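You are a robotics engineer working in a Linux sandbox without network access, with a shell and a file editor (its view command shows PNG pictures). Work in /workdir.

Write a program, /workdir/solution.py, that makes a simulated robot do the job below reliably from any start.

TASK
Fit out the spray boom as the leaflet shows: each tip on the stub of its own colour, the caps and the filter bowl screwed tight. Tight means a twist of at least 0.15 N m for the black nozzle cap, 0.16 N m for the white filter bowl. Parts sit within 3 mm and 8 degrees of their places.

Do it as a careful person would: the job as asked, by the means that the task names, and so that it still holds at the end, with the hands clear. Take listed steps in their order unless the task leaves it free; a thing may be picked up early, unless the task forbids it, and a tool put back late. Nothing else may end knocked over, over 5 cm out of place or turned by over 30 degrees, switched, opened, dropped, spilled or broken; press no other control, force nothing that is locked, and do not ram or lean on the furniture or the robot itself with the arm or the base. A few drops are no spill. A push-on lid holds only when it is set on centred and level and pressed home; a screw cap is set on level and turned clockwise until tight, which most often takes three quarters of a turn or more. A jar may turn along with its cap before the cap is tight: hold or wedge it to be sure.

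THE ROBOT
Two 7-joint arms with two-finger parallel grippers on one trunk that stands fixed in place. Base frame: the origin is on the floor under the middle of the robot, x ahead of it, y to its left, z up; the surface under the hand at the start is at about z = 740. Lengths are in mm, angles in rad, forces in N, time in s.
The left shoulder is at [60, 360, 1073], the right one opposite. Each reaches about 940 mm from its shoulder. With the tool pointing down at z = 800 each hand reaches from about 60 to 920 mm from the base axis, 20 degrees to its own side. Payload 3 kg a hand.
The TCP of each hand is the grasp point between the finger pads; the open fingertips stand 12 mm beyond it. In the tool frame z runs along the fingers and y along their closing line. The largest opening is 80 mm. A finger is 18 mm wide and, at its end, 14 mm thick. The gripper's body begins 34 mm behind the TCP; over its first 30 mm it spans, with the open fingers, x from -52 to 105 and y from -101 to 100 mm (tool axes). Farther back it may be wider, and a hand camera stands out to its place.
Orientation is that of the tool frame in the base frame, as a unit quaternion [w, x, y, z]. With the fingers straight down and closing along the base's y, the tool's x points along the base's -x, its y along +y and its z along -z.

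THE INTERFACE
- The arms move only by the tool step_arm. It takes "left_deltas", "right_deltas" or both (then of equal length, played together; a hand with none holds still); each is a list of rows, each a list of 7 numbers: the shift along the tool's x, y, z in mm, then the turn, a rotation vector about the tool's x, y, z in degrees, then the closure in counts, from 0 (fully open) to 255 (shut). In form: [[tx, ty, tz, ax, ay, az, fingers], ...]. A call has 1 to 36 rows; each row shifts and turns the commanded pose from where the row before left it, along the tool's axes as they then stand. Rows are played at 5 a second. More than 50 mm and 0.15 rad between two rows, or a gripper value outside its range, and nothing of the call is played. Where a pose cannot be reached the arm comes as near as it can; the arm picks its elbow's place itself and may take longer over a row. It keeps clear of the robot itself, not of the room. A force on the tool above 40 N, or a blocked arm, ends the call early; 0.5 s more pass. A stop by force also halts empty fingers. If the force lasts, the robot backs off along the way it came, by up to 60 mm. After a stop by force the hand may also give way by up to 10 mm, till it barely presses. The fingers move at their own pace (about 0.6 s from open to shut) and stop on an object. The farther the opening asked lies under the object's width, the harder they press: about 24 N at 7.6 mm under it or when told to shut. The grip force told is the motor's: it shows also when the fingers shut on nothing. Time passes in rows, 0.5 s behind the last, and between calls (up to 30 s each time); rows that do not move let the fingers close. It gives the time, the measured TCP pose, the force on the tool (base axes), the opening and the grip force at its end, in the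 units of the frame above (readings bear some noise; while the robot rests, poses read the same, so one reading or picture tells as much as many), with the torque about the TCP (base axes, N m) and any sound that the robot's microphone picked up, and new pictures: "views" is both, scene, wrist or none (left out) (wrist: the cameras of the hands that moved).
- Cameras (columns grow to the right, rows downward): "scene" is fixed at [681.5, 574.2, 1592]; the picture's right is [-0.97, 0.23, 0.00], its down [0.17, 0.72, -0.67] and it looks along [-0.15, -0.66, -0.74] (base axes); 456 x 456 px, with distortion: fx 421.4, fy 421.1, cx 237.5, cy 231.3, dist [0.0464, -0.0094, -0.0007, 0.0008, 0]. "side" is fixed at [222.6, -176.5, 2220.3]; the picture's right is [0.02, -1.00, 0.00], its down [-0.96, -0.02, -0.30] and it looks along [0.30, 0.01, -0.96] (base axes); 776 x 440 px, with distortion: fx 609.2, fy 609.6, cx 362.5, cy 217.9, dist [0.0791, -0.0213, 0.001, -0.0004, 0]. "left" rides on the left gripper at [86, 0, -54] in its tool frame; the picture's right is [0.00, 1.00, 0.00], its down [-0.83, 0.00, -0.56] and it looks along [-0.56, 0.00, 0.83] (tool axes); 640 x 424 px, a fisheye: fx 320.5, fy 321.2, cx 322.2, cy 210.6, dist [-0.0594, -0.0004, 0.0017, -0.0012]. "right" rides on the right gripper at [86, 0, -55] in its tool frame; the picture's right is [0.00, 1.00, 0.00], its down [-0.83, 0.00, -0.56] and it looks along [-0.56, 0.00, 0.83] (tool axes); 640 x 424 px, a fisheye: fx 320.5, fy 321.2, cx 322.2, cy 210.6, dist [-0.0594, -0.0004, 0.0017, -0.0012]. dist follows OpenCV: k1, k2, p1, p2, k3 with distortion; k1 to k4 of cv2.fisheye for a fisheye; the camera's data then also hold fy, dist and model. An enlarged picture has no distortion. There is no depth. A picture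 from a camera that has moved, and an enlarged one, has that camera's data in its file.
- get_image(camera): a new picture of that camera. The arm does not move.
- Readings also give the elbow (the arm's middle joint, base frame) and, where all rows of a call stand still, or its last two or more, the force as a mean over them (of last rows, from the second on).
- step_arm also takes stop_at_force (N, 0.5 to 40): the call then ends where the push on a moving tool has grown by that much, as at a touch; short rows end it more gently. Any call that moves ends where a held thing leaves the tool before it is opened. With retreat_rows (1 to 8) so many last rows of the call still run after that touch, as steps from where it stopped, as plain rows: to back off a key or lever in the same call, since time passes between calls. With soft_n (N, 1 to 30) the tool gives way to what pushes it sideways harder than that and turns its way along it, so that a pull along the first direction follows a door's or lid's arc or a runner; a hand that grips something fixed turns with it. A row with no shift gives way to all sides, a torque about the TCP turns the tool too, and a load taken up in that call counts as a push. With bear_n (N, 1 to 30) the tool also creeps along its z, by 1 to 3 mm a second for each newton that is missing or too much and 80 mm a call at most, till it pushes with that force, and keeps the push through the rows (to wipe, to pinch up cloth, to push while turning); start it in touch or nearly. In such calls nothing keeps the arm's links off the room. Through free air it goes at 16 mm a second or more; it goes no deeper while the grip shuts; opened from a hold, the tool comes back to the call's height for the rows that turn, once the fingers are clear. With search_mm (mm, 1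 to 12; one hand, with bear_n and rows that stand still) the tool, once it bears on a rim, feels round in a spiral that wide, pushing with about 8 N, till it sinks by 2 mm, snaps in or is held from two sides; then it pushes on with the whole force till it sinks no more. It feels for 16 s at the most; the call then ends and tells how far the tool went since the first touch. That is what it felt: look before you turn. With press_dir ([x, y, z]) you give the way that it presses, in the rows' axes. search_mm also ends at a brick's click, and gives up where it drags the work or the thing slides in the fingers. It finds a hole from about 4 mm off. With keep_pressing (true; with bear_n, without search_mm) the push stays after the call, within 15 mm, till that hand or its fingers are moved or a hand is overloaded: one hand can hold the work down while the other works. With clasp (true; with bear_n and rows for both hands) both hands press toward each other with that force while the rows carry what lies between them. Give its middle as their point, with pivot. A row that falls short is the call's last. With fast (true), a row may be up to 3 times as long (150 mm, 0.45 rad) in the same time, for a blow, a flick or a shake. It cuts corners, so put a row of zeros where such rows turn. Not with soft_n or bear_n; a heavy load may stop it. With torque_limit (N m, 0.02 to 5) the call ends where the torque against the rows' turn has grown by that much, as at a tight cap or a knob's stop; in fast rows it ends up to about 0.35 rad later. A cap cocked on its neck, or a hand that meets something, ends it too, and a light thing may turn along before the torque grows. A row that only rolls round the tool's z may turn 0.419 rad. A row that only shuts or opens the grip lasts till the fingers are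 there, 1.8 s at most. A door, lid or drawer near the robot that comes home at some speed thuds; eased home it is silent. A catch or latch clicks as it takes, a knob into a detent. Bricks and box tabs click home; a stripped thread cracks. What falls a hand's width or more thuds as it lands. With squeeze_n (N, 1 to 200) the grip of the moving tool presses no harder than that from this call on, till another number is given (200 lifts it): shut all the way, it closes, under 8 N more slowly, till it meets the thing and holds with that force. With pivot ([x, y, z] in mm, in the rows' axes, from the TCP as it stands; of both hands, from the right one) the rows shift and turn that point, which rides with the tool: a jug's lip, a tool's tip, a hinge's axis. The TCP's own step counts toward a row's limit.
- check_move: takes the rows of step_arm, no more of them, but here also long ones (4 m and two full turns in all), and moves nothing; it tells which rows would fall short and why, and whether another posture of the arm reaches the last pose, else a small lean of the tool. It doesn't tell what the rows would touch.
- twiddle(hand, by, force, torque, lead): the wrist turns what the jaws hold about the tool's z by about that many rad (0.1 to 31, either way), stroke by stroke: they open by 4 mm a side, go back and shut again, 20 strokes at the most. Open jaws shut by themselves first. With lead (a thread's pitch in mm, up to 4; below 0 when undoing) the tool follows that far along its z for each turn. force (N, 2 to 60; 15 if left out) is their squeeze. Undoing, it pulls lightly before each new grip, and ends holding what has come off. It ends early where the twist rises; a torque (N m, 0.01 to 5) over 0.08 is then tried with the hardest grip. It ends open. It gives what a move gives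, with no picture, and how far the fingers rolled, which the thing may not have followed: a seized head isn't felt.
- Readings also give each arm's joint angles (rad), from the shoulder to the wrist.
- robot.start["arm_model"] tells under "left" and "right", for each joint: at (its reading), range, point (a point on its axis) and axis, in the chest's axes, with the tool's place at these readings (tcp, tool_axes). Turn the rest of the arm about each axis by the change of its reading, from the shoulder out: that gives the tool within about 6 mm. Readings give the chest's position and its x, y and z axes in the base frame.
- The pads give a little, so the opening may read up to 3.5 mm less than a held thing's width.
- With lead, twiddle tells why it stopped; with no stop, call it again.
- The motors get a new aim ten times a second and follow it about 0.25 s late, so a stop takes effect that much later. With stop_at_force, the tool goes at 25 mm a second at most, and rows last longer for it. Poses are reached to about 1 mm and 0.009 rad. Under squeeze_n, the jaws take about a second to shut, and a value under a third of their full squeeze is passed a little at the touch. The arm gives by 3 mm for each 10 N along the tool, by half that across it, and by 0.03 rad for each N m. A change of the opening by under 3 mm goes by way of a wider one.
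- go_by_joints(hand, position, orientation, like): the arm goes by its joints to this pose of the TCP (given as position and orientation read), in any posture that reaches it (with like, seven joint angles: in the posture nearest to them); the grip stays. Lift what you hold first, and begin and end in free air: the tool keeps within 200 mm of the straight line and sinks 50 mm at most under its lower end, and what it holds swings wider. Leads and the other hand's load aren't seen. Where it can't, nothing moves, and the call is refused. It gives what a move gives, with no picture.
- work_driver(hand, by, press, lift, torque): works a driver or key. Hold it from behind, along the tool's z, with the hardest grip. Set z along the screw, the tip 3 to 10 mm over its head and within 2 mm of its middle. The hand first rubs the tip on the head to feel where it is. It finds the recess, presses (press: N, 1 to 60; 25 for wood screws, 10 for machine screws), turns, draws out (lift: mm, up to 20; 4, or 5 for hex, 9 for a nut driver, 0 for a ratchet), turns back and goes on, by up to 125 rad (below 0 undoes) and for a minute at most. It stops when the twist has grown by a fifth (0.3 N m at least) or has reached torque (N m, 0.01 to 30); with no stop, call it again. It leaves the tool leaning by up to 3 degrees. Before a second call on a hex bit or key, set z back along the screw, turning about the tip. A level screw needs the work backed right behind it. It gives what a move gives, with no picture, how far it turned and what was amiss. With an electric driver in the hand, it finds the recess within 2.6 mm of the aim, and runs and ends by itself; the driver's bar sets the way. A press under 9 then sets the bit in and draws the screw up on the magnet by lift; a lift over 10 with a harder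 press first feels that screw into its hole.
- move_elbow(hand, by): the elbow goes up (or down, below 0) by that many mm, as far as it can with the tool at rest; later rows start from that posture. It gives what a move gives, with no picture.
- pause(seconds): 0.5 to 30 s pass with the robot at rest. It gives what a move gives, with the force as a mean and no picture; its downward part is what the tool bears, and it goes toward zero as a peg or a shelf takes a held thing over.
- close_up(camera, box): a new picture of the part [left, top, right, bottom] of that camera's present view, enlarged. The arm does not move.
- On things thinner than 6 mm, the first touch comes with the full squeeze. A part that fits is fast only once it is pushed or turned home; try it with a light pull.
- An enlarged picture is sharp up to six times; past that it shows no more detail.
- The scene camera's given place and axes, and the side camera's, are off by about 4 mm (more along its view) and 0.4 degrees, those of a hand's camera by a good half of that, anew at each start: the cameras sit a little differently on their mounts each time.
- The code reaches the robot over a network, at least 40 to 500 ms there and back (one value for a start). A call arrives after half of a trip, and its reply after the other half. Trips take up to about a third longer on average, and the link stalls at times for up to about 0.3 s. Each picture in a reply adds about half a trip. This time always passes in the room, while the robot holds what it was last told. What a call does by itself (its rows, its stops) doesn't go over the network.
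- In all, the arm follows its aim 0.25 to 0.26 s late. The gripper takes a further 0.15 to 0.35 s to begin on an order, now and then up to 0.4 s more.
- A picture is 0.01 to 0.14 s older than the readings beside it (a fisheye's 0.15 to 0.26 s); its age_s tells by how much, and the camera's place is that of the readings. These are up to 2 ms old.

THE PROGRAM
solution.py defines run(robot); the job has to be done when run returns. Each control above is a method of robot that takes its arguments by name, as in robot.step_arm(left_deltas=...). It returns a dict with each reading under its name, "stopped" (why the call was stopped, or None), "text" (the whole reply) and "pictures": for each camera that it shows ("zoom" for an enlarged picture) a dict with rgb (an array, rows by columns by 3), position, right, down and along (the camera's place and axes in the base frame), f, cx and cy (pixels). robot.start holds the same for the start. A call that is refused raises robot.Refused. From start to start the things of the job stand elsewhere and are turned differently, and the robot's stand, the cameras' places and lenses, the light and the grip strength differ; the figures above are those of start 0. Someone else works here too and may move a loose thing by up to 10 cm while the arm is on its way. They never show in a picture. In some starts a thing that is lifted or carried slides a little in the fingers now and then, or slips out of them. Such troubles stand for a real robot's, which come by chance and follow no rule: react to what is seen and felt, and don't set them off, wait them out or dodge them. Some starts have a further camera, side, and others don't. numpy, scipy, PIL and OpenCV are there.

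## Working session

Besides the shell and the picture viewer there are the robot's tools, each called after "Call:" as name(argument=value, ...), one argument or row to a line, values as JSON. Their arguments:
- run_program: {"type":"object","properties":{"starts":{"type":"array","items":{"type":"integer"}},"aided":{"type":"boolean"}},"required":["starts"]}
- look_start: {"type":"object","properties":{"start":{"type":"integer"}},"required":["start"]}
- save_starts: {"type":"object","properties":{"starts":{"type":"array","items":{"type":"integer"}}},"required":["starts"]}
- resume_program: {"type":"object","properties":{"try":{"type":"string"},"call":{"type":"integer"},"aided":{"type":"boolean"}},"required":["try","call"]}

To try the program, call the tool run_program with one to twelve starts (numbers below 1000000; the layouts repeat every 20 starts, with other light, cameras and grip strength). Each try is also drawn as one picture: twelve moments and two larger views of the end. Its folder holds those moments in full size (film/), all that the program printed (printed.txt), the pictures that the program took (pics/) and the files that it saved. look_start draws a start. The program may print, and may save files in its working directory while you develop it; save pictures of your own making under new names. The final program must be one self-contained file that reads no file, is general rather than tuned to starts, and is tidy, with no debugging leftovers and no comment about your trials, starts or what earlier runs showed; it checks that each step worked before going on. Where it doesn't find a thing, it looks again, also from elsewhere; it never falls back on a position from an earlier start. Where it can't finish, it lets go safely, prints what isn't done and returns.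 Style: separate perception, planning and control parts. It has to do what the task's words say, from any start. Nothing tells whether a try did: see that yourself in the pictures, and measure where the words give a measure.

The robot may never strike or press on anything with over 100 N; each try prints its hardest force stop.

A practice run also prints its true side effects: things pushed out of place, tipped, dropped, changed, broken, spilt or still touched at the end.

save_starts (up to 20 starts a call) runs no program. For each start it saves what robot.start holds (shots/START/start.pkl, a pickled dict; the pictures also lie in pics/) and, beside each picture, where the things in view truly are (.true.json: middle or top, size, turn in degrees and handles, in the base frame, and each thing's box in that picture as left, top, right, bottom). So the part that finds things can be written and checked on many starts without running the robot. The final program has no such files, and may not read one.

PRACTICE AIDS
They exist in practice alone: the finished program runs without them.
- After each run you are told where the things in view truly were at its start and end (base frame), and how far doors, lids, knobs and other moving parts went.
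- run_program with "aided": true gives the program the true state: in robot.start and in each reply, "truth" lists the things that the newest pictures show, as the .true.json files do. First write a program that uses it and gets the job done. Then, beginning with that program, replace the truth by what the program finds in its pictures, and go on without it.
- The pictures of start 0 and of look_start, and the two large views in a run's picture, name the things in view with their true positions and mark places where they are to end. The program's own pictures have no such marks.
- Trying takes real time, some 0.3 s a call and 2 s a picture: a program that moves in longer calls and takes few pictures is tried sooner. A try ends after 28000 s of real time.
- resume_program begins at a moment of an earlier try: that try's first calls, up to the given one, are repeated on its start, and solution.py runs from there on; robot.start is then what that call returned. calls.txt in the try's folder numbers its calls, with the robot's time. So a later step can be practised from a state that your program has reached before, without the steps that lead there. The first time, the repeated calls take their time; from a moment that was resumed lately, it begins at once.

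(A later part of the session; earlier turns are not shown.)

```bash
cd /workdir && cat src/c_planning.py
```

```text
# ======================================================================================
# Planning
# ======================================================================================

SHOULDERS = {"left": np.array([60.0, 360.0, 1073.0]), "right": np.array([60.0, -360.0, 1073.0])}
WRIST_TURNS = {"left": (-182, 98), "right": (-98, 182)}
CAMERA = np.array([86.0, 0.0, -54.5])
CAMERA_AXES = np.array([[0, 1, 0], [-0.827, 0, -0.562], [-0.562, 0, 0.827]])    # right, down, along
FINGERTIP, PAD = 12.4, 9.0
OVER_PARTS, OVER_BOOM = TABLE + 62, TABLE + 120
TOUCHING, ROOMY = 0.8, 8.0
TILTS = (0, -8, -14, -19, -24, -29, -33, 10, 20, 30, 38, 44, 49, 53)


@dataclass(frozen=True, eq=False)
class Aim:
    """A pose of a hand. At yaw and tilt 0 the fingers point down and the camera looks ahead;
    a tilt below 0 points the fingers ahead and lowers the camera."""
    position: np.ndarray
    yaw: float = 0.0
    tilt: float = 0.0

    @cached_property
    def axes(self):
        ahead, tilt = heading(self.yaw), np.radians(self.tilt)
        return np.column_stack([np.sin(tilt) * UP - np.cos(tilt) * ahead, heading(self.yaw + 90),
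                                -np.sin(tilt) * ahead - np.cos(tilt) * UP])

    def place(self, points):
        return self.position + points @ self.axes.T

    def raised(self, by):
        return replace(self, position=self.position + by * UP)


HUBS = {"left": Aim(np.array([480.0, 150.0, 1000.0])), "right": Aim(np.array([480.0, -150.0, 1000.0]))}
PARKED = {"left": Aim(np.array([390.0, 450.0, 1000.0])), "right": Aim(np.array([400.0, -380.0, 1000.0]))}


def aim_with(own, point, yaw, tilt):
    """The aim that brings a point of the hand's own to a point on the bench."""
    return Aim(point - Aim(np.zeros(3), yaw, tilt).place(own), yaw, tilt)


@dataclass(eq=False)
class Grip:
    """A part between the fingers; its pose is in the tool's frame."""
    kind: Kind
    pose: Pose
    width: float

    @property
    def pitch(self):
        """How far the part leans ahead when the hand is not tilted."""
        return bearing([-self.pose.axis[2], -self.pose.axis[0]])

    def hull(self):
        shape, across = self.kind.shape, np.cross(self.pose.axis, [0, 1, 0])
        return np.array([self.pose.at(height) + shape.radius * side for height in (0, shape.height)
                         for side in (across, -across, np.array([0, 1, 0]), np.array([0, -1, 0]))])


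@dataclass(eq=False)
class Plan:
    """How to take a part, and where to let go of it: in its socket or, for now, on the table."""
    hand: str
    grip: Grip
    pick: Aim
    opening: float
    place: Aim
    direct: bool


# ---- The hand's shape and reach

def lattice(*spans, spacing=10):
    ticks = [np.linspace(low, high, int(np.ceil((high - low) / spacing)) + 1) for low, high in spans]
    return np.array(list(product(*ticks)))


BODY = np.vstack([
    lattice((-21, 21), (-105, 105), (-33, -33)),
    *(lattice((x, x), (-105, 105), (z, z)) for half, z in ((25, -50), (29, -75), (33, -125)) for x in (-half, half)),
    lattice((-55, -30), (-19, 19), (-44, -44)), lattice((-55, -55), (-19, 19), (-85, -54)),
    *(lattice((x, x), (-15, 15), (z, z)) for x, z in ((73, -55), (80, -49), (90, -46), (101, -54), (112, -65), (112, -85))),
    lattice((35, 70), (-10, 10), (-70, -70)),
    [47 * heading(angle) + z * UP for angle in range(0, 360, 30) for z in (-100, -150)]])


@lru_cache(maxsize=None)
def hand_points(opening):
    """Points on the outside of the hand, in the tool's frame."""
    finger = np.vstack([lattice((-PAD, PAD), (opening / 2, opening / 2 + thickness), (z, z), spacing=7)
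                        for z, thickness in ((FINGERTIP, 14), (3, 15), (-6, 18), (-15, 23), (-25, 27))])
    return np.vstack([finger, finger * [1, -1, 1], BODY])


def heights_at(tilts, points):
    """How far points of the hand are over the TCP, at each of some tilts."""
    return np.outer(np.sin(np.radians(tilts)), points[:, 0]) - np.outer(np.cos(np.radians(tilts)), points[:, 2])


def wrist(hand, aim):
    """The two ends of the arm's wrist."""
    along = aim.axes[:, 2]
    flange = aim.position - 207 * along
    out = flange - SHOULDERS[hand]
    return np.array([flange, flange - 88 * unit(out - (out @ along) * along)])


def strain(hand, aim):
    """The cost of an aim near the end of the arm's reach; infinite beyond it."""
    flange, joint = wrist(hand, aim) - SHOULDERS[hand]
    stretch, turn = np.linalg.norm(joint), aim.yaw - bearing(flange)
    low, high = WRIST_TURNS[hand]
    if not (265 < stretch < 708 and low < turn < high):
        return np.inf
    return max(0, stretch - 675) / 15 + max(0, low + 25 - turn, turn - high + 25) / 25


def within_reach(hand, point, tilt):
    """A quick test, on the generous side, whether a hand with a tilt may get to a point."""
    return np.linalg.norm((point - SHOULDERS[hand])[:2]) < 810 + 3.2 * abs(tilt)


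def room(bench, blocks, hand, aim, points, margin=0.0):
    """How much room a hand has. Heights are known well, so they count five times."""
    points = np.vstack([aim.place(points), wrist(hand, aim)])
    radii = np.r_[np.zeros(len(points) - 2), 60, 60] + margin
    bottoms = points[:, 2] - radii
    least = min((bench.from_screens(points) - radii).min() - 6, 5 * (bottoms.min() - TABLE) - 2)
    blocks = blocks[beside(aim.position[None], blocks)[0] < 130 + 3 * abs(aim.tilt)]
    low = bottoms < blocks[:, 6].max(initial=0) + 3
    gaps = np.maximum(beside(points[low], blocks) - radii[low, None], 5 * (bottoms[low, None] - blocks[:, 6]) - 2)
    return float(gaps.min(initial=least))


def crowding(gap):
    return np.inf if gap < TOUCHING else 0.5 * max(0.0, ROOMY - gap) + 2 * max(0.0, 4 - gap)


def lifted(aim, points, height):
    """The aim, raised if need be till all of the hand is over a height."""
    return aim.raised(max(0.0, height - aim.place(points)[:, 2].min()))


def hidden(blocks, eye, target, radius):
    """Whether a block stands between a camera and a thing."""
    line = target + np.arange(radius + 6, 150, 4)[:, None] * unit(eye - target)
    return bool(((beside(line, blocks) < 0.6 * radius) & (line[:, 2:] < blocks[:, 6])).any())


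# ---- Choosing

def ranked(options, rest):
    """Yield (cost, result), cheapest first, from (cost, option)s.

    rest(option) gives the rest of the cost and the result; it is asked only when it can matter.
    """
    queue = [(cost, number, False, option) for number, (cost, option) in enumerate(options) if cost < np.inf]
    heapq.heapify(queue)
    while queue:
        cost, number, complete, option = heapq.heappop(queue)
        if complete:
            yield cost, option
            continue
        more, result = rest(option)
        if more < np.inf:
            heapq.heappush(queue, (cost + more, number, True, result))


def best(choices):
    return next(choices, (np.inf, None))


def between(start, end, step, turn):
    """Even steps from one aim to another."""
    shift, yaw, tilt = end.position - start.position, end.yaw - start.yaw, end.tilt - start.tilt
    count = int(np.ceil(max(np.linalg.norm(shift) / step, np.hypot(yaw, tilt) / turn, 1)))
    return [Aim(start.position + share * shift, start.yaw + share * yaw, start.tilt + share * tilt)
            for share in np.arange(1, count + 1) / count]


def plan_route(bench, hand, start, end, points):
    """The corners of a way from one aim to another: up, across through free air, and down."""
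    blocks = bench.obstacles()

    def at_hub(aim):
        position = np.r_[HUBS[hand].position[:2], aim.position[2]]
        facing = bearing(position - SHOULDERS[hand])
        return Aim(position, facing + np.clip(aim.yaw - facing, *np.multiply(WRIST_TURNS[hand], 0.9)))

    def fault(corners):
        aims = [aim for leg in zip(corners, corners[1:]) for aim in between(*leg, 15, 8)]
        if any(strain(hand, aim) == np.inf or aim.place(points)[:, 2].min() < OVER_PARTS - 3 for aim in aims[:-1]):
            return np.inf, None
        gap = min(room(bench, blocks, hand, aim, points, margin=8) for aim in aims)
        return (np.inf if gap < TOUCHING - 8 else max(0.0, ROOMY - gap)), corners

    options = []
    for cost, height in enumerate((OVER_PARTS, OVER_BOOM, OVER_BOOM + 40)):
        first, last = lifted(start, points, height), lifted(end, points, height)
        options += [(cost, [first, last]),
                    (cost + 1.5, [first, replace(last, position=first.position), last]),
                    (cost + 1.5, [first, replace(first, position=last.position), last]),
                    (cost + 2.5, [first, *(lifted(at_hub(aim), points, height) for aim in (first, last)), last])]
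    _, corners = best(ranked(options, fault))
    if corners is None:
        raise Stuck(f"there is no free way for the {hand} hand")
    return [*corners, end]


def plan_looks(bench, hand, target, distance, down, yaw=0.0, tilt=0.0, thing=None, radius=12.0):
    """Aims, best first, that show a target at a distance and so far down from the picture's middle."""
    blocks, others = bench.obstacles(), bench.obstacles(thing)
    points, ray = hand_points(80), heading(down)[:2] @ CAMERA_AXES[[2, 1]]

    def rest(option):
        turn, tip, farther = option
        aim = aim_with(CAMERA + farther * distance * ray, target, yaw + turn, tilt + tip)
        cost = strain(hand, aim)
        if cost == np.inf or aim.place(points)[:, 2].min() < OVER_PARTS:
            return np.inf, None
        cost += crowding(room(bench, blocks, hand, aim, points, margin=8))
        return cost + 8 * (thing is not None and hidden(others, aim.place(CAMERA), target, radius)), aim

    options = product(range(-240, 241, 20), range(-40, 31, 10), (1.0, 1.2, 1.5))
    return ranked([(abs(turn) / 50 + abs(tip) / 8 + 5 * (farther - 1), (turn, tip, farther))
                   for turn, tip, farther in options if -45 <= tilt + tip <= 45], rest)


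def grips_on(part):
    """The ways to hold a part, as (cost, grip, tilt, yaws)."""
    shape, pose = part.kind.shape, part.pose
    upright, lying = pose.lean < 10, 10 <= pose.lean <= 170
    for facing, tilt in product((bearing(pose.axis), bearing(pose.axis) + 180) if lying else (0.0,), TILTS):
        corner = PAD * (np.cos(np.radians(tilt)) + abs(np.sin(np.radians(tilt))))
        yaws = facing + (np.array([-360, 0, 360]) if lying else np.arange(-240, 241, 15))
        if upright:
            centres = [(abs(tilt) / 12 + 3 * choice + abs(aside) / 2, pose.at(hold + corner) + aside * heading(facing))
                       for choice, hold in enumerate(shape.holds) for aside in (0, -4, 4, -6.5, 6.5)]
        else:
            centres = [(abs(tilt) / 40, pose.at(height)) for height in np.arange(-6, shape.height + 10, 2.0)]
        grips = []
        for cost, centre in centres:
            centre[2] = max(centre[2], part.floor + 2 + corner)
            aim = lifted(aim_with((FINGERTIP - PAD) * UP, centre, facing, tilt), BODY, TABLE + 2)
            held = Pose((pose.foot - aim.position) @ aim.axes, pose.axis @ aim.axes)
            x, _, z = held.at(shape.levels[:, None]).T
            covered = (np.abs(x) < PAD - 0.5) & (np.abs(z - FINGERTIP + PAD) < PAD - 0.5)
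            radius = shape.girths[covered].max(initial=0) if upright else shape.radius
            contact = 0.5 * (covered & (shape.girths > radius - 0.7)).sum()
            if contact >= 3.5 and held.foot[2] - shape.depth(held.axis) > -30:
                grip = Grip(part.kind, held, 2 * radius)
                grips.append((cost + 0.6 * max(0, 6.5 - contact) + (0 if upright else setting_down(grip)[0]), grip))
        for cost, grip in grips if upright else sorted(grips, key=lambda option: option[0])[:3]:
            yield cost, grip, tilt, yaws


def plan_pick(bench, blocks, hand, part, grip, tilt, yaws, present):
    """The best (cost, (aim, opening)) to get a grip."""
    def rest(yaw):
        aim = aim_with(grip.pose.foot, part.pose.foot, yaw, tilt)
        cost, openings = strain(hand, aim), []
        for extra, slack in ((2.5, 4), (1, 8), (0, 14)):
            opening = round(grip.width + slack)
            if cost < np.inf and all(earlier < np.inf for earlier, _ in openings):
                openings.append((extra + crowding(room(bench, blocks, hand, aim, hand_points(opening))), opening))
        tight, opening = min(openings, default=(np.inf, None))
        failures = sum(np.linalg.norm(aim.position - old.position) < 20 and abs(wrap(yaw - old.yaw)) < 25
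                       and abs(tilt - old.tilt) < 9 for old in bench.failed)
        return cost + tight + 3 * failures, (aim, opening)

    natural = bearing(part.pose.foot - SHOULDERS[hand]) / 2
    return best(ranked([(abs(yaw - natural) / 120 + abs(yaw - present) / 240, yaw) for yaw in yaws], rest))


def plan_insertion(bench, hand, grip, socket, present):
    """The best (cost, aim) with a held part upright and as deep in its socket as the fingers allow."""
    kind, blocks, points = grip.kind, bench.obstacles(socket), hand_points(round(grip.width + 7))
    from_foot = Aim(np.zeros(3), 0, -grip.pitch).place(hand_points(round(grip.width)) - grip.pose.foot)
    on_mouth = np.hypot(from_foot[:, 0], from_foot[:, 1]) < socket.radius + 1
    depth = max(kind.seat - 1, 1.2 - from_foot[on_mouth, 2].min(initial=np.inf))
    if depth > kind.guided - 0.5:
        return np.inf, None

    def rest(yaw):
        aim = aim_with(grip.pose.foot, socket.mouth + depth * UP, yaw, -grip.pitch)
        cost = strain(hand, aim)
        return cost + (crowding(room(bench, blocks, hand, aim, points) + 1) if cost < np.inf else 0), aim

    natural = bearing(socket.mouth - SHOULDERS[hand]) / 2
    yaws = [present, *range(-240, 241, 15)]
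    return best(ranked([(abs(yaw - natural) / 120 + abs(yaw - present) / 240, yaw) for yaw in yaws], rest))


def setting_down(grip):
    """(cost, tilt, height of the foot) for letting go of a part so that it comes to stand, or nearer to it."""
    shape, tilts = grip.kind.shape, np.r_[np.clip(-grip.pitch, -54, 54), np.arange(-54.0, 54.1, 1.5)]
    leans = np.abs(wrap(grip.pitch + tilts))
    rests = heights_at(leans, shape.section[:, [0, 0, 1]]).max(1)
    falls = np.maximum(0, 2 - rests - heights_at(tilts, hand_points(0) - grip.pose.foot).min(1))
    costs = np.where(leans < shape.rights_from, 7 * leans / shape.rights_from, 14 + leans / 10) + 6 * falls / shape.radius
    k = costs.argmin()
    return costs[k], tilts[k], rests[k] + falls[k]


def free_spots(bench, blocks, shared):
    """Places on the bare table with room around them, as (cost, point); shared ones suit both hands."""
    gaps = beside(bench.bare, blocks).min(1)
    inside = np.array([bench.from_edge(point) for point in bench.bare])
    nearer, farther = np.sort([np.linalg.norm((bench.bare - point)[:, :2], axis=1) for point in SHOULDERS.values()], 0)
    costs = np.maximum(0, (70 if shared else 130) - gaps) / 20 + np.maximum(0, 130 - inside) / 25
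    costs += np.maximum(0, 150 - bench.from_screens(bench.bare)) / 20 + np.maximum(0, nearer - 600) / 30
    costs += np.maximum(0, farther - 620) / (25 if shared else 150)
    spots = []
    for k in np.argsort(costs):
        if len(spots) < 10 and gaps[k] > 25 and all(np.linalg.norm(bench.bare[k] - spot) > 45 for _, spot in spots):
            spots.append((costs[k] - costs.min(), bench.bare[k]))
    return spots


def plan_setting_down(bench, blocks, spots, hand, grip, present):
    """The best (cost, aim) for leaving a held part on the table.

    A part that may come to lie gets room for the tilted hand that is to stand it up.
    """
    _, tilt, height = setting_down(grip)
    points, lean = hand_points(round(grip.width + 8)), wrap(grip.pitch + tilt)

    def rest(option):
        spot, yaw = option
        aim = aim_with(grip.pose.foot, spot + height * UP, yaw, tilt)
        cost = strain(hand, aim)
        if cost < np.inf:
            cost += crowding(room(bench, blocks, hand, aim, points))
        if cost < np.inf and abs(lean) > grip.kind.shape.rights_from:
            later = [Aim(spot + 34 * UP, yaw + 180 * (lean < 0) + turn, 50) for turn in (-360, 0, 360)]
            cost += min(10, crowding(room(bench, blocks, hand, later[0], points, margin=15))
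                        + min(strain(other, aim) for other in SHOULDERS for aim in later))
        return cost, aim

    return best(ranked([(cost + abs(yaw - bearing(spot - SHOULDERS[hand])) / 120 + abs(yaw - present) / 240, (spot, yaw))
                        for cost, spot in spots for yaw in range(-220, 221, 20)], rest))


def plan_moves(bench, part, socket, hands):
    """Plans, best first, that bring a part into a socket or, with no socket, upright to a free spot.

    hands gives for each hand that may be used its present yaw and the cost of using it.
    """
    blocks = bench.obstacles(part)
    spots = [] if socket else free_spots(bench, blocks, shared=part.pose.lean < 10)

    def rest(option):
        hand, grip, tilt, yaws = option
        if not all(within_reach(hand, point, tilt) for point in [part.middle] + ([socket.mouth] if socket else [])):
            return np.inf, None
        taking, pick = plan_pick(bench, blocks, hand, part, grip, tilt, yaws, hands[hand][0])
        if pick is None:
            return np.inf, None
        if socket:
            leaving, place = plan_insertion(bench, hand, grip, socket, pick[0].yaw)
        else:
            leaving, place = plan_setting_down(bench, blocks, spots, hand, grip, pick[0].yaw)
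        return taking + leaving, Plan(hand, grip, *pick, place, socket is not None)

    return ranked([(cost + extra, (hand, grip, tilt, yaws))
                   for cost, grip, tilt, yaws in grips_on(part) for hand, (_, extra) in hands.items()], rest)


def plan_transfers(bench, part, socket, hands):
    """Plans for a part, best first: straight into its socket if it stands upright, else by way of the table."""
    direct = plan_moves(bench, part, socket, hands) if part.pose.lean < 10 else ()
    relayed = ((cost + 9, plan) for cost, plan in plan_moves(bench, part, None, hands))
    return (plan for _, plan in heapq.merge(direct, relayed, key=lambda choice: choice[0]))


def plan_pairing(bench, tasks, hands):
    """Of the open (kind, socket)s of a step and the parts for them, the pair to do next."""
    parts = [part for part in bench.parts if any(part.kind is kind for kind, _ in tasks)]
    costs = np.full((len(parts), len(tasks)), 1000.0)
    for (row, part), (column, (kind, socket)) in product(enumerate(parts), enumerate(tasks)):
        if part.kind is kind:
            direct = best(plan_moves(bench, part, socket, hands))[0] if part.pose.lean < 10 else np.inf
            costs[row, column] = min(direct, 20) + np.linalg.norm(part.middle - socket.mouth) / 400
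    row, column = min(zip(*linear_sum_assignment(costs)), key=lambda pair: costs[pair])
    return parts[row], tasks[column][1]


def plan_regrasp(kind, socket, rise, hands):
    """The (hand, aim) for holding from above a part whose foot is so far over the mouth of its socket."""
    height = rise + kind.shape.holds[0]
    if kind.shape.radius < socket.radius:
        height = max(height, 1.5)
    position = socket.mouth + (height + FINGERTIP) * UP
    options = []
    for hand, (_, extra) in hands.items():
        aim = Aim(position, bearing(position - SHOULDERS[hand]))
        options.append((extra + 3 * strain(hand, aim), hand, aim))
    cost, hand, aim = min(options, key=lambda option: option[0])
    if cost == np.inf:
        raise Trouble(f"no hand reaches over the {socket.name} socket")
    return hand, aim


def survey_targets(bench):
    """Points to look at so that all of the table within reach is seen, for each hand in turn."""
    right = bench.place(0, bench.wall)[1]
    columns = np.linspace(right + 130, max(right + 1100, 440), 6)
    for hand, side in (("left", columns[3:]), ("right", columns[2::-1])):
        for row, x in enumerate((470, 660, 830)):
            for y in side[::1 if row % 2 == 0 else -1]:
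                yield hand, np.array([x, y, TABLE])
```

```bash
cd /workdir && cat src/d_control.py
```

```text
# ======================================================================================
# Control
# ======================================================================================

class Arm:
    """One arm with its gripper and camera. It keeps track of the pose that it has commanded."""

    SQUEEZE, TWIST = 18.0, 0.22     # N, N m
    WIDE = (172, 0, 472, 300)

    def __init__(self, robot, hand):
        self.robot, self.hand, self.reading = robot, hand, robot.start
        self.lens = robot.start["pictures"][hand]
        self.posture = self.read("joint angles").tolist()
        self.mount, self.tint, self.grip = np.zeros(6), None, None
        self.opening = round(min(80.0, float(self.read("opening"))))
        self.resume()

    def read(self, name):
        return np.array(self.reading[f"{self.hand}_{name}"], float)

    def measured(self):
        w, x, y, z = self.read("orientation")
        return self.read("position"), Rotation.from_quat([x, y, z, w]).as_matrix()

    def resume(self):
        """Go on from the measured pose."""
        position, self.axes = self.measured()
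        middle = bearing(position - SHOULDERS[self.hand]) + np.mean(WRIST_TURNS[self.hand])
        yaw = middle + wrap(bearing(self.axes[:, 1]) - 90 - middle)
        along = self.axes[:, 2]
        self.aim = Aim(position, yaw, bearing([-along[2], -along @ heading(yaw)]))

    def points(self):
        """The outside of the hand and of what it holds, in the tool's frame."""
        if self.grip is None:
            return hand_points(self.opening)
        return np.vstack([hand_points(round(self.grip.width)), self.grip.hull()])

    # ---- Moving

    def _rest(self):
        return [0.0] * 6 + [round(255 * (1 - self.opening / 80))]

    def _rows(self, corners, step, turn, rests=1):
        rows, aim, axes = [], self.aim, self.axes
        for corner in corners:
            for after in between(aim, corner, step, turn):
                turned = Rotation.from_matrix(axes.T @ after.axes).as_rotvec(degrees=True)
                rows.append([*map(float, np.r_[(after.position - aim.position) @ axes, turned]), self._rest()[6]])
                aim, axes = after, after.axes
            rows += [self._rest()] * rests
        return rows

    def _step(self, rows, **options):
        self.reading = self.robot.step_arm(**{f"{self.hand}_deltas": rows}, **options)
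        return self.reading["stopped"]

    def can(self, corners):
        """Whether the arm reaches all the way through some aims."""
        try:
            reply = self.robot.check_move(**{f"{self.hand}_deltas": self._rows(corners, 250, 40, rests=0)})
        except self.robot.Refused:
            return False
        return "fall short" not in reply["text"]

    def follow(self, corners, step=45.0, **options):
        """Move through some aims; return whether the hand got to the last."""
        rows, goal, stopped = self._rows(corners, step, 7.5), corners[-1], None
        while rows and not stopped:
            stopped, rows = self._step(rows[:36], **options), rows[36:]
        if not stopped and np.linalg.norm(self.read("position") - goal.position) > 2.5:
            stopped = self._step([self._rest()] * 2)
        position, axes = self.measured()
        shift, turn = position - goal.position, Rotation.from_matrix(goal.axes.T @ axes).as_rotvec()
        there = not stopped and np.linalg.norm(shift) < 6 and np.linalg.norm(turn) < 0.05
        if there:
            self.aim = replace(goal, position=goal.position + 0.3 * shift)
            self.axes = goal.axes @ Rotation.from_rotvec(0.3 * turn).as_matrix()
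        else:
            self.resume()
        if self.grip is not None and self.read("opening") < 0.4 * self.grip.width:
            lost, self.grip = self.grip.kind, None
            raise Dropped(f"the {lost.name} has left the fingers", position)
        return there

    def go(self, corners, step=45.0):
        """Move through free air."""
        if self.follow(corners, step):
            return
        if self.reading["stopped"]:
            raise Trouble(f"the {self.hand} hand was stopped: {self.reading['stopped']}")
        raise Stuck(f"the {self.hand} arm fell short")

    def unwind(self):
        """Rise into free air and take up the posture that the arm had at first."""
        hub = HUBS[self.hand]
        self.follow([lifted(self.aim, self.points(), OVER_BOOM + 70)], 15)
        if self.aim.place(self.points())[:, 2].min() < OVER_BOOM:
            raise Trouble(f"the {self.hand} hand does not get up")
        self.follow([replace(self.aim, position=hub.position)])
        x, y, z, w = Rotation.from_matrix(hub.axes).as_quat().tolist()
        with suppress(self.robot.Refused):
            self.reading = self.robot.go_by_joints(
                hand=self.hand, position=hub.position.tolist(), orientation=[w, x, y, z], like=self.posture)
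        self.resume()

    def settle(self, aim, own=np.zeros(3), step=10.0):
        """Move to an aim and correct, till a point of the hand is within the arm's precision of its place."""
        for _ in range(6):
            self.go([aim], step)
            position, axes = self.measured()
            miss = position + axes @ own - aim.place(own)
            if np.hypot(miss[0], miss[1]) < 0.5 and abs(miss[2]) < 0.8:
                break

    def lower(self, aim, step, force):
        """Move straight and slowly, till there or till a touch."""
        start, way = self.aim.position, unit(aim.position - self.aim.position)
        if not self.follow([aim], step, stop_at_force=force):
            on_line = start + way * (way @ (self.read("position") - start))
            if np.linalg.norm(on_line - self.read("position")) < 3:
                self.aim, self.axes = replace(aim, position=on_line), aim.axes

    # ---- Gripping

    def open(self, opening):
        opening = min(80, round(opening))
        if opening != self.opening:
            self.opening, self.grip = opening, None
            self._step([self._rest()], squeeze_n=200)

    def close(self, kind, pose, width):
        """Shut the fingers on a part; return whether they hold something of its width."""
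        self.opening = 0
        self._step([self._rest()], squeeze_n=self.SQUEEZE)
        if -4 < self.read("opening") - width < 2.5:
            self.note_grip(kind, pose, width)
        return self.grip is not None

    def note_grip(self, kind, pose, width):
        """Enter where a part is in the fingers, which centre it and set it square between them."""
        position, axes = self.measured()
        middle, axis = (pose.at(kind.shape.height / 2) - position) @ axes, unit(pose.axis @ axes * [1, 0, 1])
        self.grip = Grip(kind, Pose(middle * [1, 0, 1] - axis * kind.shape.height / 2, axis), width)

    def held_pose(self):
        position, axes = self.measured()
        return Pose(position + axes @ self.grip.pose.foot, axes @ self.grip.pose.axis)

    def twist(self, by):
        """Screw a part on, and rise from it; return how far the fingers rolled (rad) and whether it got stiff."""
        start = self.aim
        reply = self.reading = self.robot.twiddle(hand=self.hand, by=by, force=15, torque=self.TWIST, lead=LEAD)
        self.opening = round(min(80.0, float(self.read("opening"))))
        self.resume()
        self.follow([self.aim.raised(25), start.raised(25)], 8)
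        return abs(reply["fingers rolled"]), "torque" in (reply["stopped"] or "")

    # ---- Looking

    def view(self, box=None):
        """A part of the camera's picture, enlarged, or else all of it."""
        if box is None:
            return View(self.robot.get_image(camera=self.hand)["pictures"][self.hand], self.mount)
        return View(self.robot.close_up(camera=self.hand, box=[int(edge) for edge in box])["pictures"]["zoom"], self.mount)

    def view_of(self, point, radius):
        """An enlarged picture of what is within a radius of a point."""
        position, axes = self.measured()
        local = CAMERA_AXES @ ((point - position) @ axes - CAMERA)
        half = np.clip(self.lens["f"] * radius / np.linalg.norm(local), 54, 150)
        middle = np.clip(pixels(self.lens, local), half, np.array(self.lens["rgb"].shape[1::-1]) - half)
        return self.view([*(middle - half), *(middle + half)])

    def with_masks(self, view):
        return view, colour_masks(view, self.tint)
```

```bash
cd /workdir && cat src/e_job.py; cat dev/hook.py
```

```text
# ======================================================================================
# The job
# ======================================================================================

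class Job:
    def __init__(self, robot):
        self.arms = {hand: Arm(robot, hand) for hand in SHOULDERS}
        self.active = "left"
        self.bench = None
        self.todo = [task for step in STEPS for task in step]

    def loose(self, name):
        """How many parts of a kind are not on the boom yet."""
        return sum(kind == name and KINDS[kind] not in self.bench.sockets[socket].fitted for kind, socket in self.todo)

    # ---- Getting about

    def hands(self):
        """For each hand its yaw and the cost of using it."""
        return {hand: (arm.aim.yaw, 0.0 if hand == self.active else 1.0) for hand, arm in self.arms.items()}

    def use(self, hand):
        """The arm of a hand, with the other one out of its way."""
        for arm in self.arms.values():
            if arm.hand != hand:
                self.park(arm)
        self.active = hand
        return self.arms[hand]

    def park(self, arm):
        if np.linalg.norm(arm.aim.position - PARKED[arm.hand].position) > 20:
            self.travel(arm, PARKED[arm.hand])

    def travel(self, arm, aim):
        """Go to an aim through free air; from a fresh posture, if the present one does not get there."""
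        try:
            arm.go(plan_route(self.bench, arm.hand, arm.aim, aim, arm.points()))
        except Stuck:
            arm.unwind()
            arm.go(plan_route(self.bench, arm.hand, arm.aim, aim, arm.points()))

    def can_travel(self, arm, *aims):
        try:
            legs = [plan_route(self.bench, arm.hand, *leg, arm.points()) for leg in zip((arm.aim, *aims), aims)]
        except Stuck:
            return False
        return arm.can([corner for leg in legs for corner in leg])

    def face(self, hands, target, distance, down, **wishes):
        """Bring one of some hands to where it has a good view of a target; return its arm."""
        def looks(hand):
            yaw, extra = hands[hand]
            return ((cost + extra, hand, aim) for cost, aim in plan_looks(self.bench, hand, target, distance, down, yaw, **wishes))

        for _ in range(2):
            for _, hand, aim in islice(heapq.merge(*map(looks, hands), key=lambda look: look[0]), 8):
                arm = self.use(hand)
                if self.can_travel(arm, aim):
                    self.travel(arm, aim)
                    return arm
            self.arms[self.active].unwind()
        raise Trouble("no hand gets to where it could see")

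    # ---- Getting to know the bench

    def find_boom(self):
        """From high up, find the stubs and the wall."""
        for x, left, right in ((480, 200, -330), (400, 100, -260), (560, 260, -300)):
            pictures, whole = [], []
            for hand, y in (("right", right), ("left", left)):
                self.arms[hand].follow([replace(self.arms[hand].aim, position=np.array([x, y, 1150.0]))])
            for hand, inward in (("right", 140), ("left", -140)):
                arm = self.arms[hand]
                view = arm.view(Arm.WIDE)
                arm.tint = table_tint(view)
                pictures += map(arm.with_masks, (view, arm.view(np.add(Arm.WIDE, [inward, 0, inward, 0]))))
                whole.append(arm.with_masks(arm.view()))
            try:
                self.bench = Bench(find_stubs(pictures))
            except Trouble as trouble:
                print(f"Looking again: {trouble}")
                continue
            self.bench.wall = find_wall(whole + pictures, self.bench)
            return
        raise Trouble("the boom is not in sight")

    def calibrate(self):
        """Look at the sockets from several sides, to learn exactly where they and the cameras are."""
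        sockets = sorted(self.bench.sockets.values(), key=lambda socket: -socket.mouth[1])
        sightings = []
        for hand, (outer, inner, neck), side in (("right", sockets[:1:-1], 1), ("left", sockets[:3], -1)):
            for socket, yaw, tilt, distance, down in (
                    (outer, 0, 0, 260, -5), (outer, -70, 0, 135, 8), (outer, 0, 0, 135, 8),
                    (inner, 0, 25, 135, 8), (inner, 0, -15, 135, 14), (inner, 70, 0, 135, 8), (inner, 150, 0, 135, 8),
                    (neck, 60, 0, 150, 3), (neck, 0, 0, 150, 3)):
                with suppress(Trouble):
                    arm = self.face({hand: (side * yaw, 0)}, socket.mouth, distance, down, tilt=tilt)
                    sightings.append((hand, socket, arm.view_of(socket.mouth - 15 * UP, 38)))
        mounts, _ = calibrate(sightings, sockets)
        for hand, mount in mounts.items():
            self.arms[hand].mount = mount

    def survey(self, yaw=0.0):
        """Look over all of the table for the boards, the leaflet and the loose parts."""
        pictures = []
        for hand, target in survey_targets(self.bench):
            with suppress(Trouble):
                arm = self.face({hand: (yaw, 0)}, target, 355, -11)
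                pictures.append(arm.with_masks(arm.view(Arm.WIDE)))
        map_bench(pictures, self.bench)
        found = merge_parts([part for picture in pictures for part in find_parts(*picture, self.bench)])
        self.bench.parts = [part for name in KINDS
                            for part in [part for part in found if part.kind.name == name][:self.loose(name)]]

    def note_parts(self, arm):
        """Add the parts in a hand's view that are not known yet."""
        for part in merge_parts(find_parts(*arm.with_masks(arm.view(Arm.WIDE)), self.bench)):
            if part.score > 0.5 and self.loose(part.kind.name) and not any(map(part.overlaps, self.bench.parts)):
                self.bench.parts.append(part)

    def look_around(self, point):
        self.note_parts(self.face({hand: (0, extra) for hand, (_, extra) in self.hands().items()},
                                  np.r_[point[:2], TABLE], 340, -11))

    def lacking(self, names):
        return [name for name in names if sum(part.kind.name == name for part in self.bench.parts) < self.loose(name)]

    def find_missing(self, names):
        for yaw in (0, -50, 50):
            if self.lacking(names):
                print(f"Looking for: {', '.join(self.lacking(names))}")
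                self.survey(yaw)
        if self.lacking(names):
            raise Hopeless(f"not found: {', '.join(self.lacking(names))}")

    # ---- Taking and leaving parts

    def sight(self, hands, part):
        """Look closely at a part and its neighbours; return whether it is as it was thought to be."""
        shape = part.kind.shape
        arm = self.face(hands, part.middle, 150 + shape.height / 2, 3, thing=part, radius=shape.radius)
        view, masks = arm.with_masks(arm.view_of(part.middle, 14 + np.hypot(shape.radius, shape.height / 2)))
        seen = locate(view, self.bench, part.kind, part.middle, 9)
        if seen.score < 0.42 or not coloured(view, masks, seen):
            print(f"The {part.kind.name} is not where it was")
            self.bench.parts.remove(part)
            self.bench.doubted.append(part)
            self.look_around(part.middle)
            return False
        same = abs(seen.pose.lean - part.pose.lean) < 10
        part.pose, part.score = seen.pose, seen.score
        self.note_parts(arm)
        return same

    def pick(self, arm, part, plan):
        arm.open(plan.opening)
        above = lifted(plan.pick.raised(15), arm.points(), OVER_PARTS)
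        self.travel(arm, above)
        arm.lower(plan.pick, 5, 5)
        if np.linalg.norm(arm.read("position") - plan.pick.position) < 2.5:
            arm.settle(plan.pick)
            if arm.close(part.kind, part.pose, plan.grip.width):
                self.bench.parts.remove(part)
                arm.go([plan.pick.raised(24)], 8)
                return
        self.bench.failed.append(plan.pick)
        arm.open(plan.opening)
        arm.go([above], 15)
        raise Trouble(f"the fingers did not get hold of the {part.kind.name}")

    def check_grip(self, arm):
        """See where the part is in the fingers; return whether it is near where it was thought to be."""
        grip, expected = arm.grip, arm.held_pose()
        shape = grip.kind.shape
        view = arm.view_of(expected.at(shape.height / 2), 12 + np.hypot(shape.radius, shape.height / 2))
        pose, score = locate_held(view, shape, expected, arm.axes[:, 1])
        if score < 0.3:
            raise Trouble(f"the {grip.kind.name} is not clear in the fingers")
        arm.note_grip(grip.kind, pose, grip.width)
        return np.linalg.norm(arm.grip.pose.foot - grip.pose.foot) < 3 and abs(arm.grip.pitch - grip.pitch) < 4

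    def let_go(self, arm):
        arm.open(arm.grip.width + 8)
        arm.go([arm.aim.raised(24)], 8)

    def set_down(self, arm, shared=False, look=True):
        """Leave the held part on a free spot of the table, upright if the grip allows."""
        bench, blocks = self.bench, self.bench.obstacles()
        spots = free_spots(bench, blocks, shared)
        for _ in range(3):
            _, place = plan_setting_down(bench, blocks, spots, arm.hand, arm.grip, arm.aim.yaw)
            if place is None:
                raise Trouble("there is no room to put a part down")
            self.travel(arm, place.raised(30))
            if not look or self.check_grip(arm):
                break
        arm.lower(place.raised(12), 5, 3)
        arm.lower(place.raised(-0.7), 1.5, 3)
        kind, pose = arm.grip.kind, arm.held_pose()
        self.let_go(arm)
        if look and pose.lean < kind.shape.rights_from:
            bench.parts.append(Part(kind, resting(kind.shape, pose.foot, TABLE)))
        else:
            self.look_around(pose.foot)

    # ---- Fitting

    def insert(self, arm, socket):
        """Put the held part in or on a socket and let go of it."""
        kind = arm.grip.kind

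        def aim_at(height=None):
            _, place = plan_insertion(self.bench, arm.hand, arm.grip, socket, arm.aim.yaw)
            if place is None:
                raise Trouble(f"the {kind.name} cannot be put in as it is held")
            foot = place.place(arm.grip.pose.foot)
            return place if height is None else place.raised(socket.mouth[2] + height - foot[2])

        tries = iter([(0, 0), (0, 0), (1, 0), (-1, 0), (0, 1), (0, -1)])
        for _ in range(10):
            self.travel(arm, aim_at(kind.meets + 16))
            if not self.check_grip(arm):
                continue
            ahead, left = next(tries, (0, 0))
            offset = ahead * heading(arm.aim.yaw) + left * heading(arm.aim.yaw + 90)
            near, place = (replace(aim, position=aim.position + offset) for aim in (aim_at(kind.meets + 3), aim_at()))
            arm.settle(near, arm.grip.pose.foot)
            arm.lower(place, 2.5, 4)
            if arm.held_pose().foot[2] - socket.mouth[2] < kind.guided:
                socket.fitted.add(kind)
                return self.let_go(arm)
            print(f"The {kind.name} catches on the {socket.name} socket")
            arm.go([near.raised(8)], 8)
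        raise Trouble(f"the {kind.name} does not go into the {socket.name} socket")

    def inspect(self, kind, socket, highest):
        """How far the foot of a part is over the mouth of its socket; None if it is not seen upright there.

        A part that seems to be higher than it should is looked at from other sides too.
        """
        target, rises = socket.mouth + max(0.0, kind.seat + kind.shape.height / 2) * UP, []
        for turn in (0, 50, -100):
            hands = {hand: (yaw + turn, extra) for hand, (yaw, extra) in self.hands().items()}
            arm = self.face(hands, target, 135 + kind.shape.height, 2, thing=socket)
            rise = locate_fitted(arm.view_of(target, 14 + 0.7 * kind.shape.height), kind, socket)
            if rise is not None:
                rises.append(rise)
                if rise < highest:
                    break
        return min(rises, default=None)

    def over_fitted(self, kind, socket, rise):
        """Bring open fingers, pointing down, around a part on its socket; return their arm."""
        hand, aim = plan_regrasp(kind, socket, rise, self.hands())
        arm = self.use(hand)
        arm.open(2 * kind.shape.radius + 16)
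        self.travel(arm, aim.raised(25))
        arm.lower(aim, 5, 5)
        if np.linalg.norm(arm.read("position") - aim.position) < 2.5:
            arm.settle(aim)
        return arm

    def seat(self, kind, socket):
        """See that a part which was let go sits as it should; if not, take it and put it in anew."""
        for _ in range(3):
            rise = self.inspect(kind, socket, kind.seat + 2.5)
            if rise is not None and rise < kind.seat + 2.5:
                return
            print(f"The {kind.name} does not sit right on the {socket.name} socket")
            rise = kind.seat + 2 if rise is None else rise
            arm = self.over_fitted(kind, socket, rise)
            socket.fitted.remove(kind)
            if not arm.close(kind, Pose(socket.mouth + rise * UP), 2 * kind.shape.radius):
                arm.open(2 * kind.shape.radius + 16)
                raise Dropped(f"the {kind.name} is not on the {socket.name} socket", socket.mouth)
            self.insert(arm, socket)
        raise Trouble(f"the {kind.name} will not sit on the {socket.name} socket")

    def tighten(self, kind, socket):
        """Screw a part down till it takes well over the twist that is asked for, and see that it is home."""
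        for _ in range(6):
            rise = max(kind.tight, kind.seat - socket.turned * LEAD / (2 * np.pi))
            rolled, stiff = self.over_fitted(kind, socket, rise).twist(12)
            socket.turned += rolled
            if stiff:
                run_down = socket.turned > 0.75 * (kind.seat - kind.tight) * 2 * np.pi / LEAD
                rise = self.inspect(kind, socket, kind.tight + 2.5)
                if run_down if rise is None else rise < kind.tight + 2.5:
                    return
        raise Hopeless(f"the {kind.name} on the {socket.name} socket does not screw down")

    def complete(self, kind, socket):
        """Make sure of a part that has been let go on its socket."""
        if not socket.turned:
            self.seat(kind, socket)
        if kind.tight is not None:
            self.tighten(kind, socket)
        self.todo.remove((kind.name, socket.name))
        self.bench.parts = [part for part in self.bench.parts if self.loose(part.kind.name)]
        print(f"Fitted: {kind.name} on the {socket.name} socket")

    def fetch(self, tasks):
        """Bring one part to its socket, or nearer to it."""
        self.find_missing({kind.name for kind, _ in tasks})
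        part, socket = plan_pairing(self.bench, tasks, self.hands())
        plan = next(plan_transfers(self.bench, part, socket, self.hands()), None)
        if plan is None:
            if self.sight(self.hands(), part):
                raise Trouble(f"there is no way to take the {part.kind.name}")
            return
        if not self.sight({plan.hand: (plan.pick.yaw, 0)}, part):
            return
        arm = self.arms[plan.hand]
        for plan in islice(plan_transfers(self.bench, part, socket, {arm.hand: (arm.aim.yaw, 0)}), 8):
            if self.can_travel(arm, plan.pick, plan.place):
                break
            self.bench.failed.append(plan.pick)
        else:
            raise Trouble(f"the {arm.hand} hand cannot take the {part.kind.name}")
        self.pick(arm, part, plan)
        if plan.direct:
            self.insert(arm, socket)
        else:
            self.set_down(arm, shared=part.pose.lean < 10)

    def recover(self, trouble):
        """Bring the hand at work into the open and empty it, and look for a part that has fallen."""
        arm = self.arms[self.active]
        arm.unwind()
        if arm.grip is not None:
            self.set_down(arm, look=False)
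        if isinstance(trouble, Dropped):
            self.look_around(trouble.position)

    def do(self, step):
        trouble, troubles = None, 0
        for _ in range(60):
            tasks = [(KINDS[kind], self.bench.sockets[socket]) for kind, socket in step if (kind, socket) in self.todo]
            if not tasks:
                return
            try:
                if trouble is not None:
                    self.recover(trouble)
                    trouble = None
                begun = [(kind, socket) for kind, socket in tasks if kind in socket.fitted]
                if begun:
                    self.complete(*begun[0])
                else:
                    self.fetch(tasks)
            except Hopeless:
                raise
            except Trouble as new:
                print(f"Trouble: {new}")
                trouble, troubles = new, troubles + 1
                if troubles > 12:
                    break
        raise Trouble("too many things went wrong")

    def finish(self):
        """Put down what is held and take the hands away."""
        for arm in sorted(self.arms.values(), key=lambda arm: arm.hand != self.active):
            if self.bench is not None:
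                if arm.grip is not None:
                    self.set_down(arm, look=False)
                self.park(arm)


def run(robot):
    job = Job(robot)
    try:
        job.find_boom()
        job.calibrate()
        job.survey()
        for step in STEPS:
            job.do(step)
    except (Trouble, robot.Refused) as trouble:
        print(f"Stopped: {trouble}")
    try:
        job.finish()
    except (Trouble, robot.Refused) as trouble:
        print(f"The hands are not put away: {trouble}")
    for kind, socket in job.todo:
        print(f"Not done: {kind} on the {socket} socket")
    if not job.todo:
        print("The boom is fitted out")


# ---------------- practice log (not part of the final program)
import time as _time, traceback as _tb, pickle as _pk, builtins as _bi
np.set_printoptions(precision=2,suppress=True,linewidth=200)
_S={'t0':_time.time(),'clock':0,'n':0,'pics':0,'truth':[]}
_log=open('log.txt','w'); _mv=open('moves.txt','w')
def _p(*a):
    _bi.print(f"[{_S['n']:4d} p{_S['pics']:3d} {_S['clock']:6.0f}s {_time.time()-_S['t0']:5.0f}r]",*a,file=_log,flush=True)
def print(*a):
    _p('##',*a)
    if str(a[0]).startswith(('Stopped','The boom','The hands')): _bi.print(_S['n'],*a)
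class _Rob:
    def __init__(s,r): s.r=r; s.start=r.start; s.Refused=r.Refused
    def __getattr__(s,name):
        def call(**k):
            _S['n']+=1
            r=getattr(s.r,name)(**k); _S['clock']=r.get('clock',_S['clock']); _S['pics']+=len(r.get('pictures') or {})
            t=r.get('truth')
            if t: _S['truth']=t['things'] if isinstance(t,dict) else t
            if r.get('stopped'): _p('   stop',name,r['stopped'][:110],[r.get(h+'_force') for h in('left','right')])
            if name=='check_move' and 'fall short' in r['text']: _p('   short',r['text'][:300].replace('\n',' '))
            if name in('step_arm','twiddle','go_by_joints','move_elbow'):
                h=k.get('hand') or ('left' if 'left_deltas' in k else 'right')
                extra=[l for l in r['text'].split('\n') if not l.startswith(('clock','left_','right_','chest','left joints','right joints','stops so far'))]
                _bi.print(_S['n'],name,h,len(k.get(h+'_deltas',[])),r[h+'_position'],r[h+'_joint angles'],r[h+'_elbow'],r[h+'_opening'],r[h+'_ft_torque'],' | '.join(extra)[:400],file=_mv,flush=True)
            return r
        return call
def _true(kind,p):
    c=[t for t in _S['truth'] if t['name'].split()[-1]==kind.name.split()[-1] and np.linalg.norm(np.array(t['centre'])-p)<25]
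    if not c: return ''
    t=min(c,key=lambda t:np.linalg.norm(np.array(t['centre'])-p)); return f"ERR {p-t['centre']} tilt {t.get('tilt')}"
def _wrap(owner,name,after=None,before=None):
    f=owner[name] if isinstance(owner,dict) else getattr(owner,name)
    def g(*a,**k):
        if before: before(*a,**k)
        r=f(*a,**k)
        if after: after(r,*a,**k)
        return r
    if isinstance(owner,dict): owner[name]=g
    else: setattr(owner,name,g)
_A=lambda a:f"{a.position.round(1)} yaw {a.yaw:.0f} tilt {a.tilt:.0f}"
_G=globals()
_wrap(_G,'calibrate',lambda r,s,so:_p('calib rms %.2f'%r[1],{h:(m[:3].round(2).tolist(),(m[3:]*1000).round(1).tolist()) for h,m in r[0].items()},[x.mouth.round(2).tolist() for x in so]))
def _sv(r,j,*a):
    b=j.bench; _p('survey wall',b.wall,'leaf',b.leaflet,'boards',np.round(b.boards).tolist()); _pk.dump(({k:v for k,v in b.__dict__.items() if k not in('parts','sockets','failed','doubted')},{k:s.mouth for k,s in b.sockets.items()},[(p.kind.name,p.pose.foot,p.pose.axis,p.score) for p in b.parts],{h:(a.mount,a.tint) for h,a in j.arms.items()}),open('bench.pkl','wb'))
    for p in b.parts: _p('    ',p.kind.name,p.middle.round(1),round(p.pose.lean),'%.2f'%p.score)
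_wrap(Job,'survey',_sv)
_wrap(Job,'sight',lambda r,j,h,p:_p('sight',r,j.active,p.kind.name,p.middle,'lean %.0f dir %.0f score %.2f'%(p.pose.lean,bearing(p.pose.axis),p.score),_true(p.kind,p.middle),'known',len(j.bench.parts)))
_wrap(Job,'pick',lambda r,j,a,p,pl:_p('  picked op',a.read('opening'),'grip',a.grip.pose.foot,'pitch %.1f'%a.grip.pitch,'elbow',a.read('elbow')),lambda j,a,p,pl:_p('  plan',pl.hand,'direct' if pl.direct else 'RELAY','pick',_A(pl.pick),'op',pl.opening,'place',_A(pl.place)))
_wrap(_G,'locate_held',lambda r,v,sh,e,c:_p('  held score %.2f'%r[1],'shift',r[0].at(sh.height/2)-e.at(sh.height/2),'turn %.1f'%np.degrees(np.cross(e.axis,r[0].axis)@c),[_true(k,r[0].at(sh.height/2)) for k in KINDS.values() if k.shape is sh][0]))
_wrap(Job,'let_go',None,lambda j,a:_p('  let go at',a.held_pose().foot,'lean %.1f'%a.held_pose().lean,'F',a.read('force'),'op',a.read('opening')))
_wrap(_G,'locate_fitted',lambda r,v,k,s:_p('  fitted',k.name,s.name,'rise %.1f score %.2f'%((99,0) if r is None else (r,1)),_true(k,s.mouth+((k.seat if r is None else r)+k.shape.height/2)*UP)))
_wrap(Arm,'twist',lambda r,a,by:_p('  twist',a.hand,by,r,_A(a.aim)))
_wrap(Arm,'unwind',lambda r,a:_p('## unwound',a.hand,_A(a.aim),a.read('joint angles')),lambda a:_p('  unwinding',_A(a.aim),a.read('joint angles')))
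_wrap(Job,'look_around',lambda r,j,p:_p('  looked around',p,'known',len(j.bench.parts)))
_run=run
def run(robot):
    try: _run(_Rob(robot))
    except Exception: _p(_tb.format_exc()); _bi.print(_tb.format_exc()[-900:])
    _p('end'); _bi.print('end',_S['n'],'calls',_S['pics'],'pics','%.0f s'%_S['clock'],'%.0f real'%(_time.time()-_S['t0']),'%.0f cpu'%_time.process_time(),__import__('resource').getrusage(0).ru_maxrss//1024,'MB')
```

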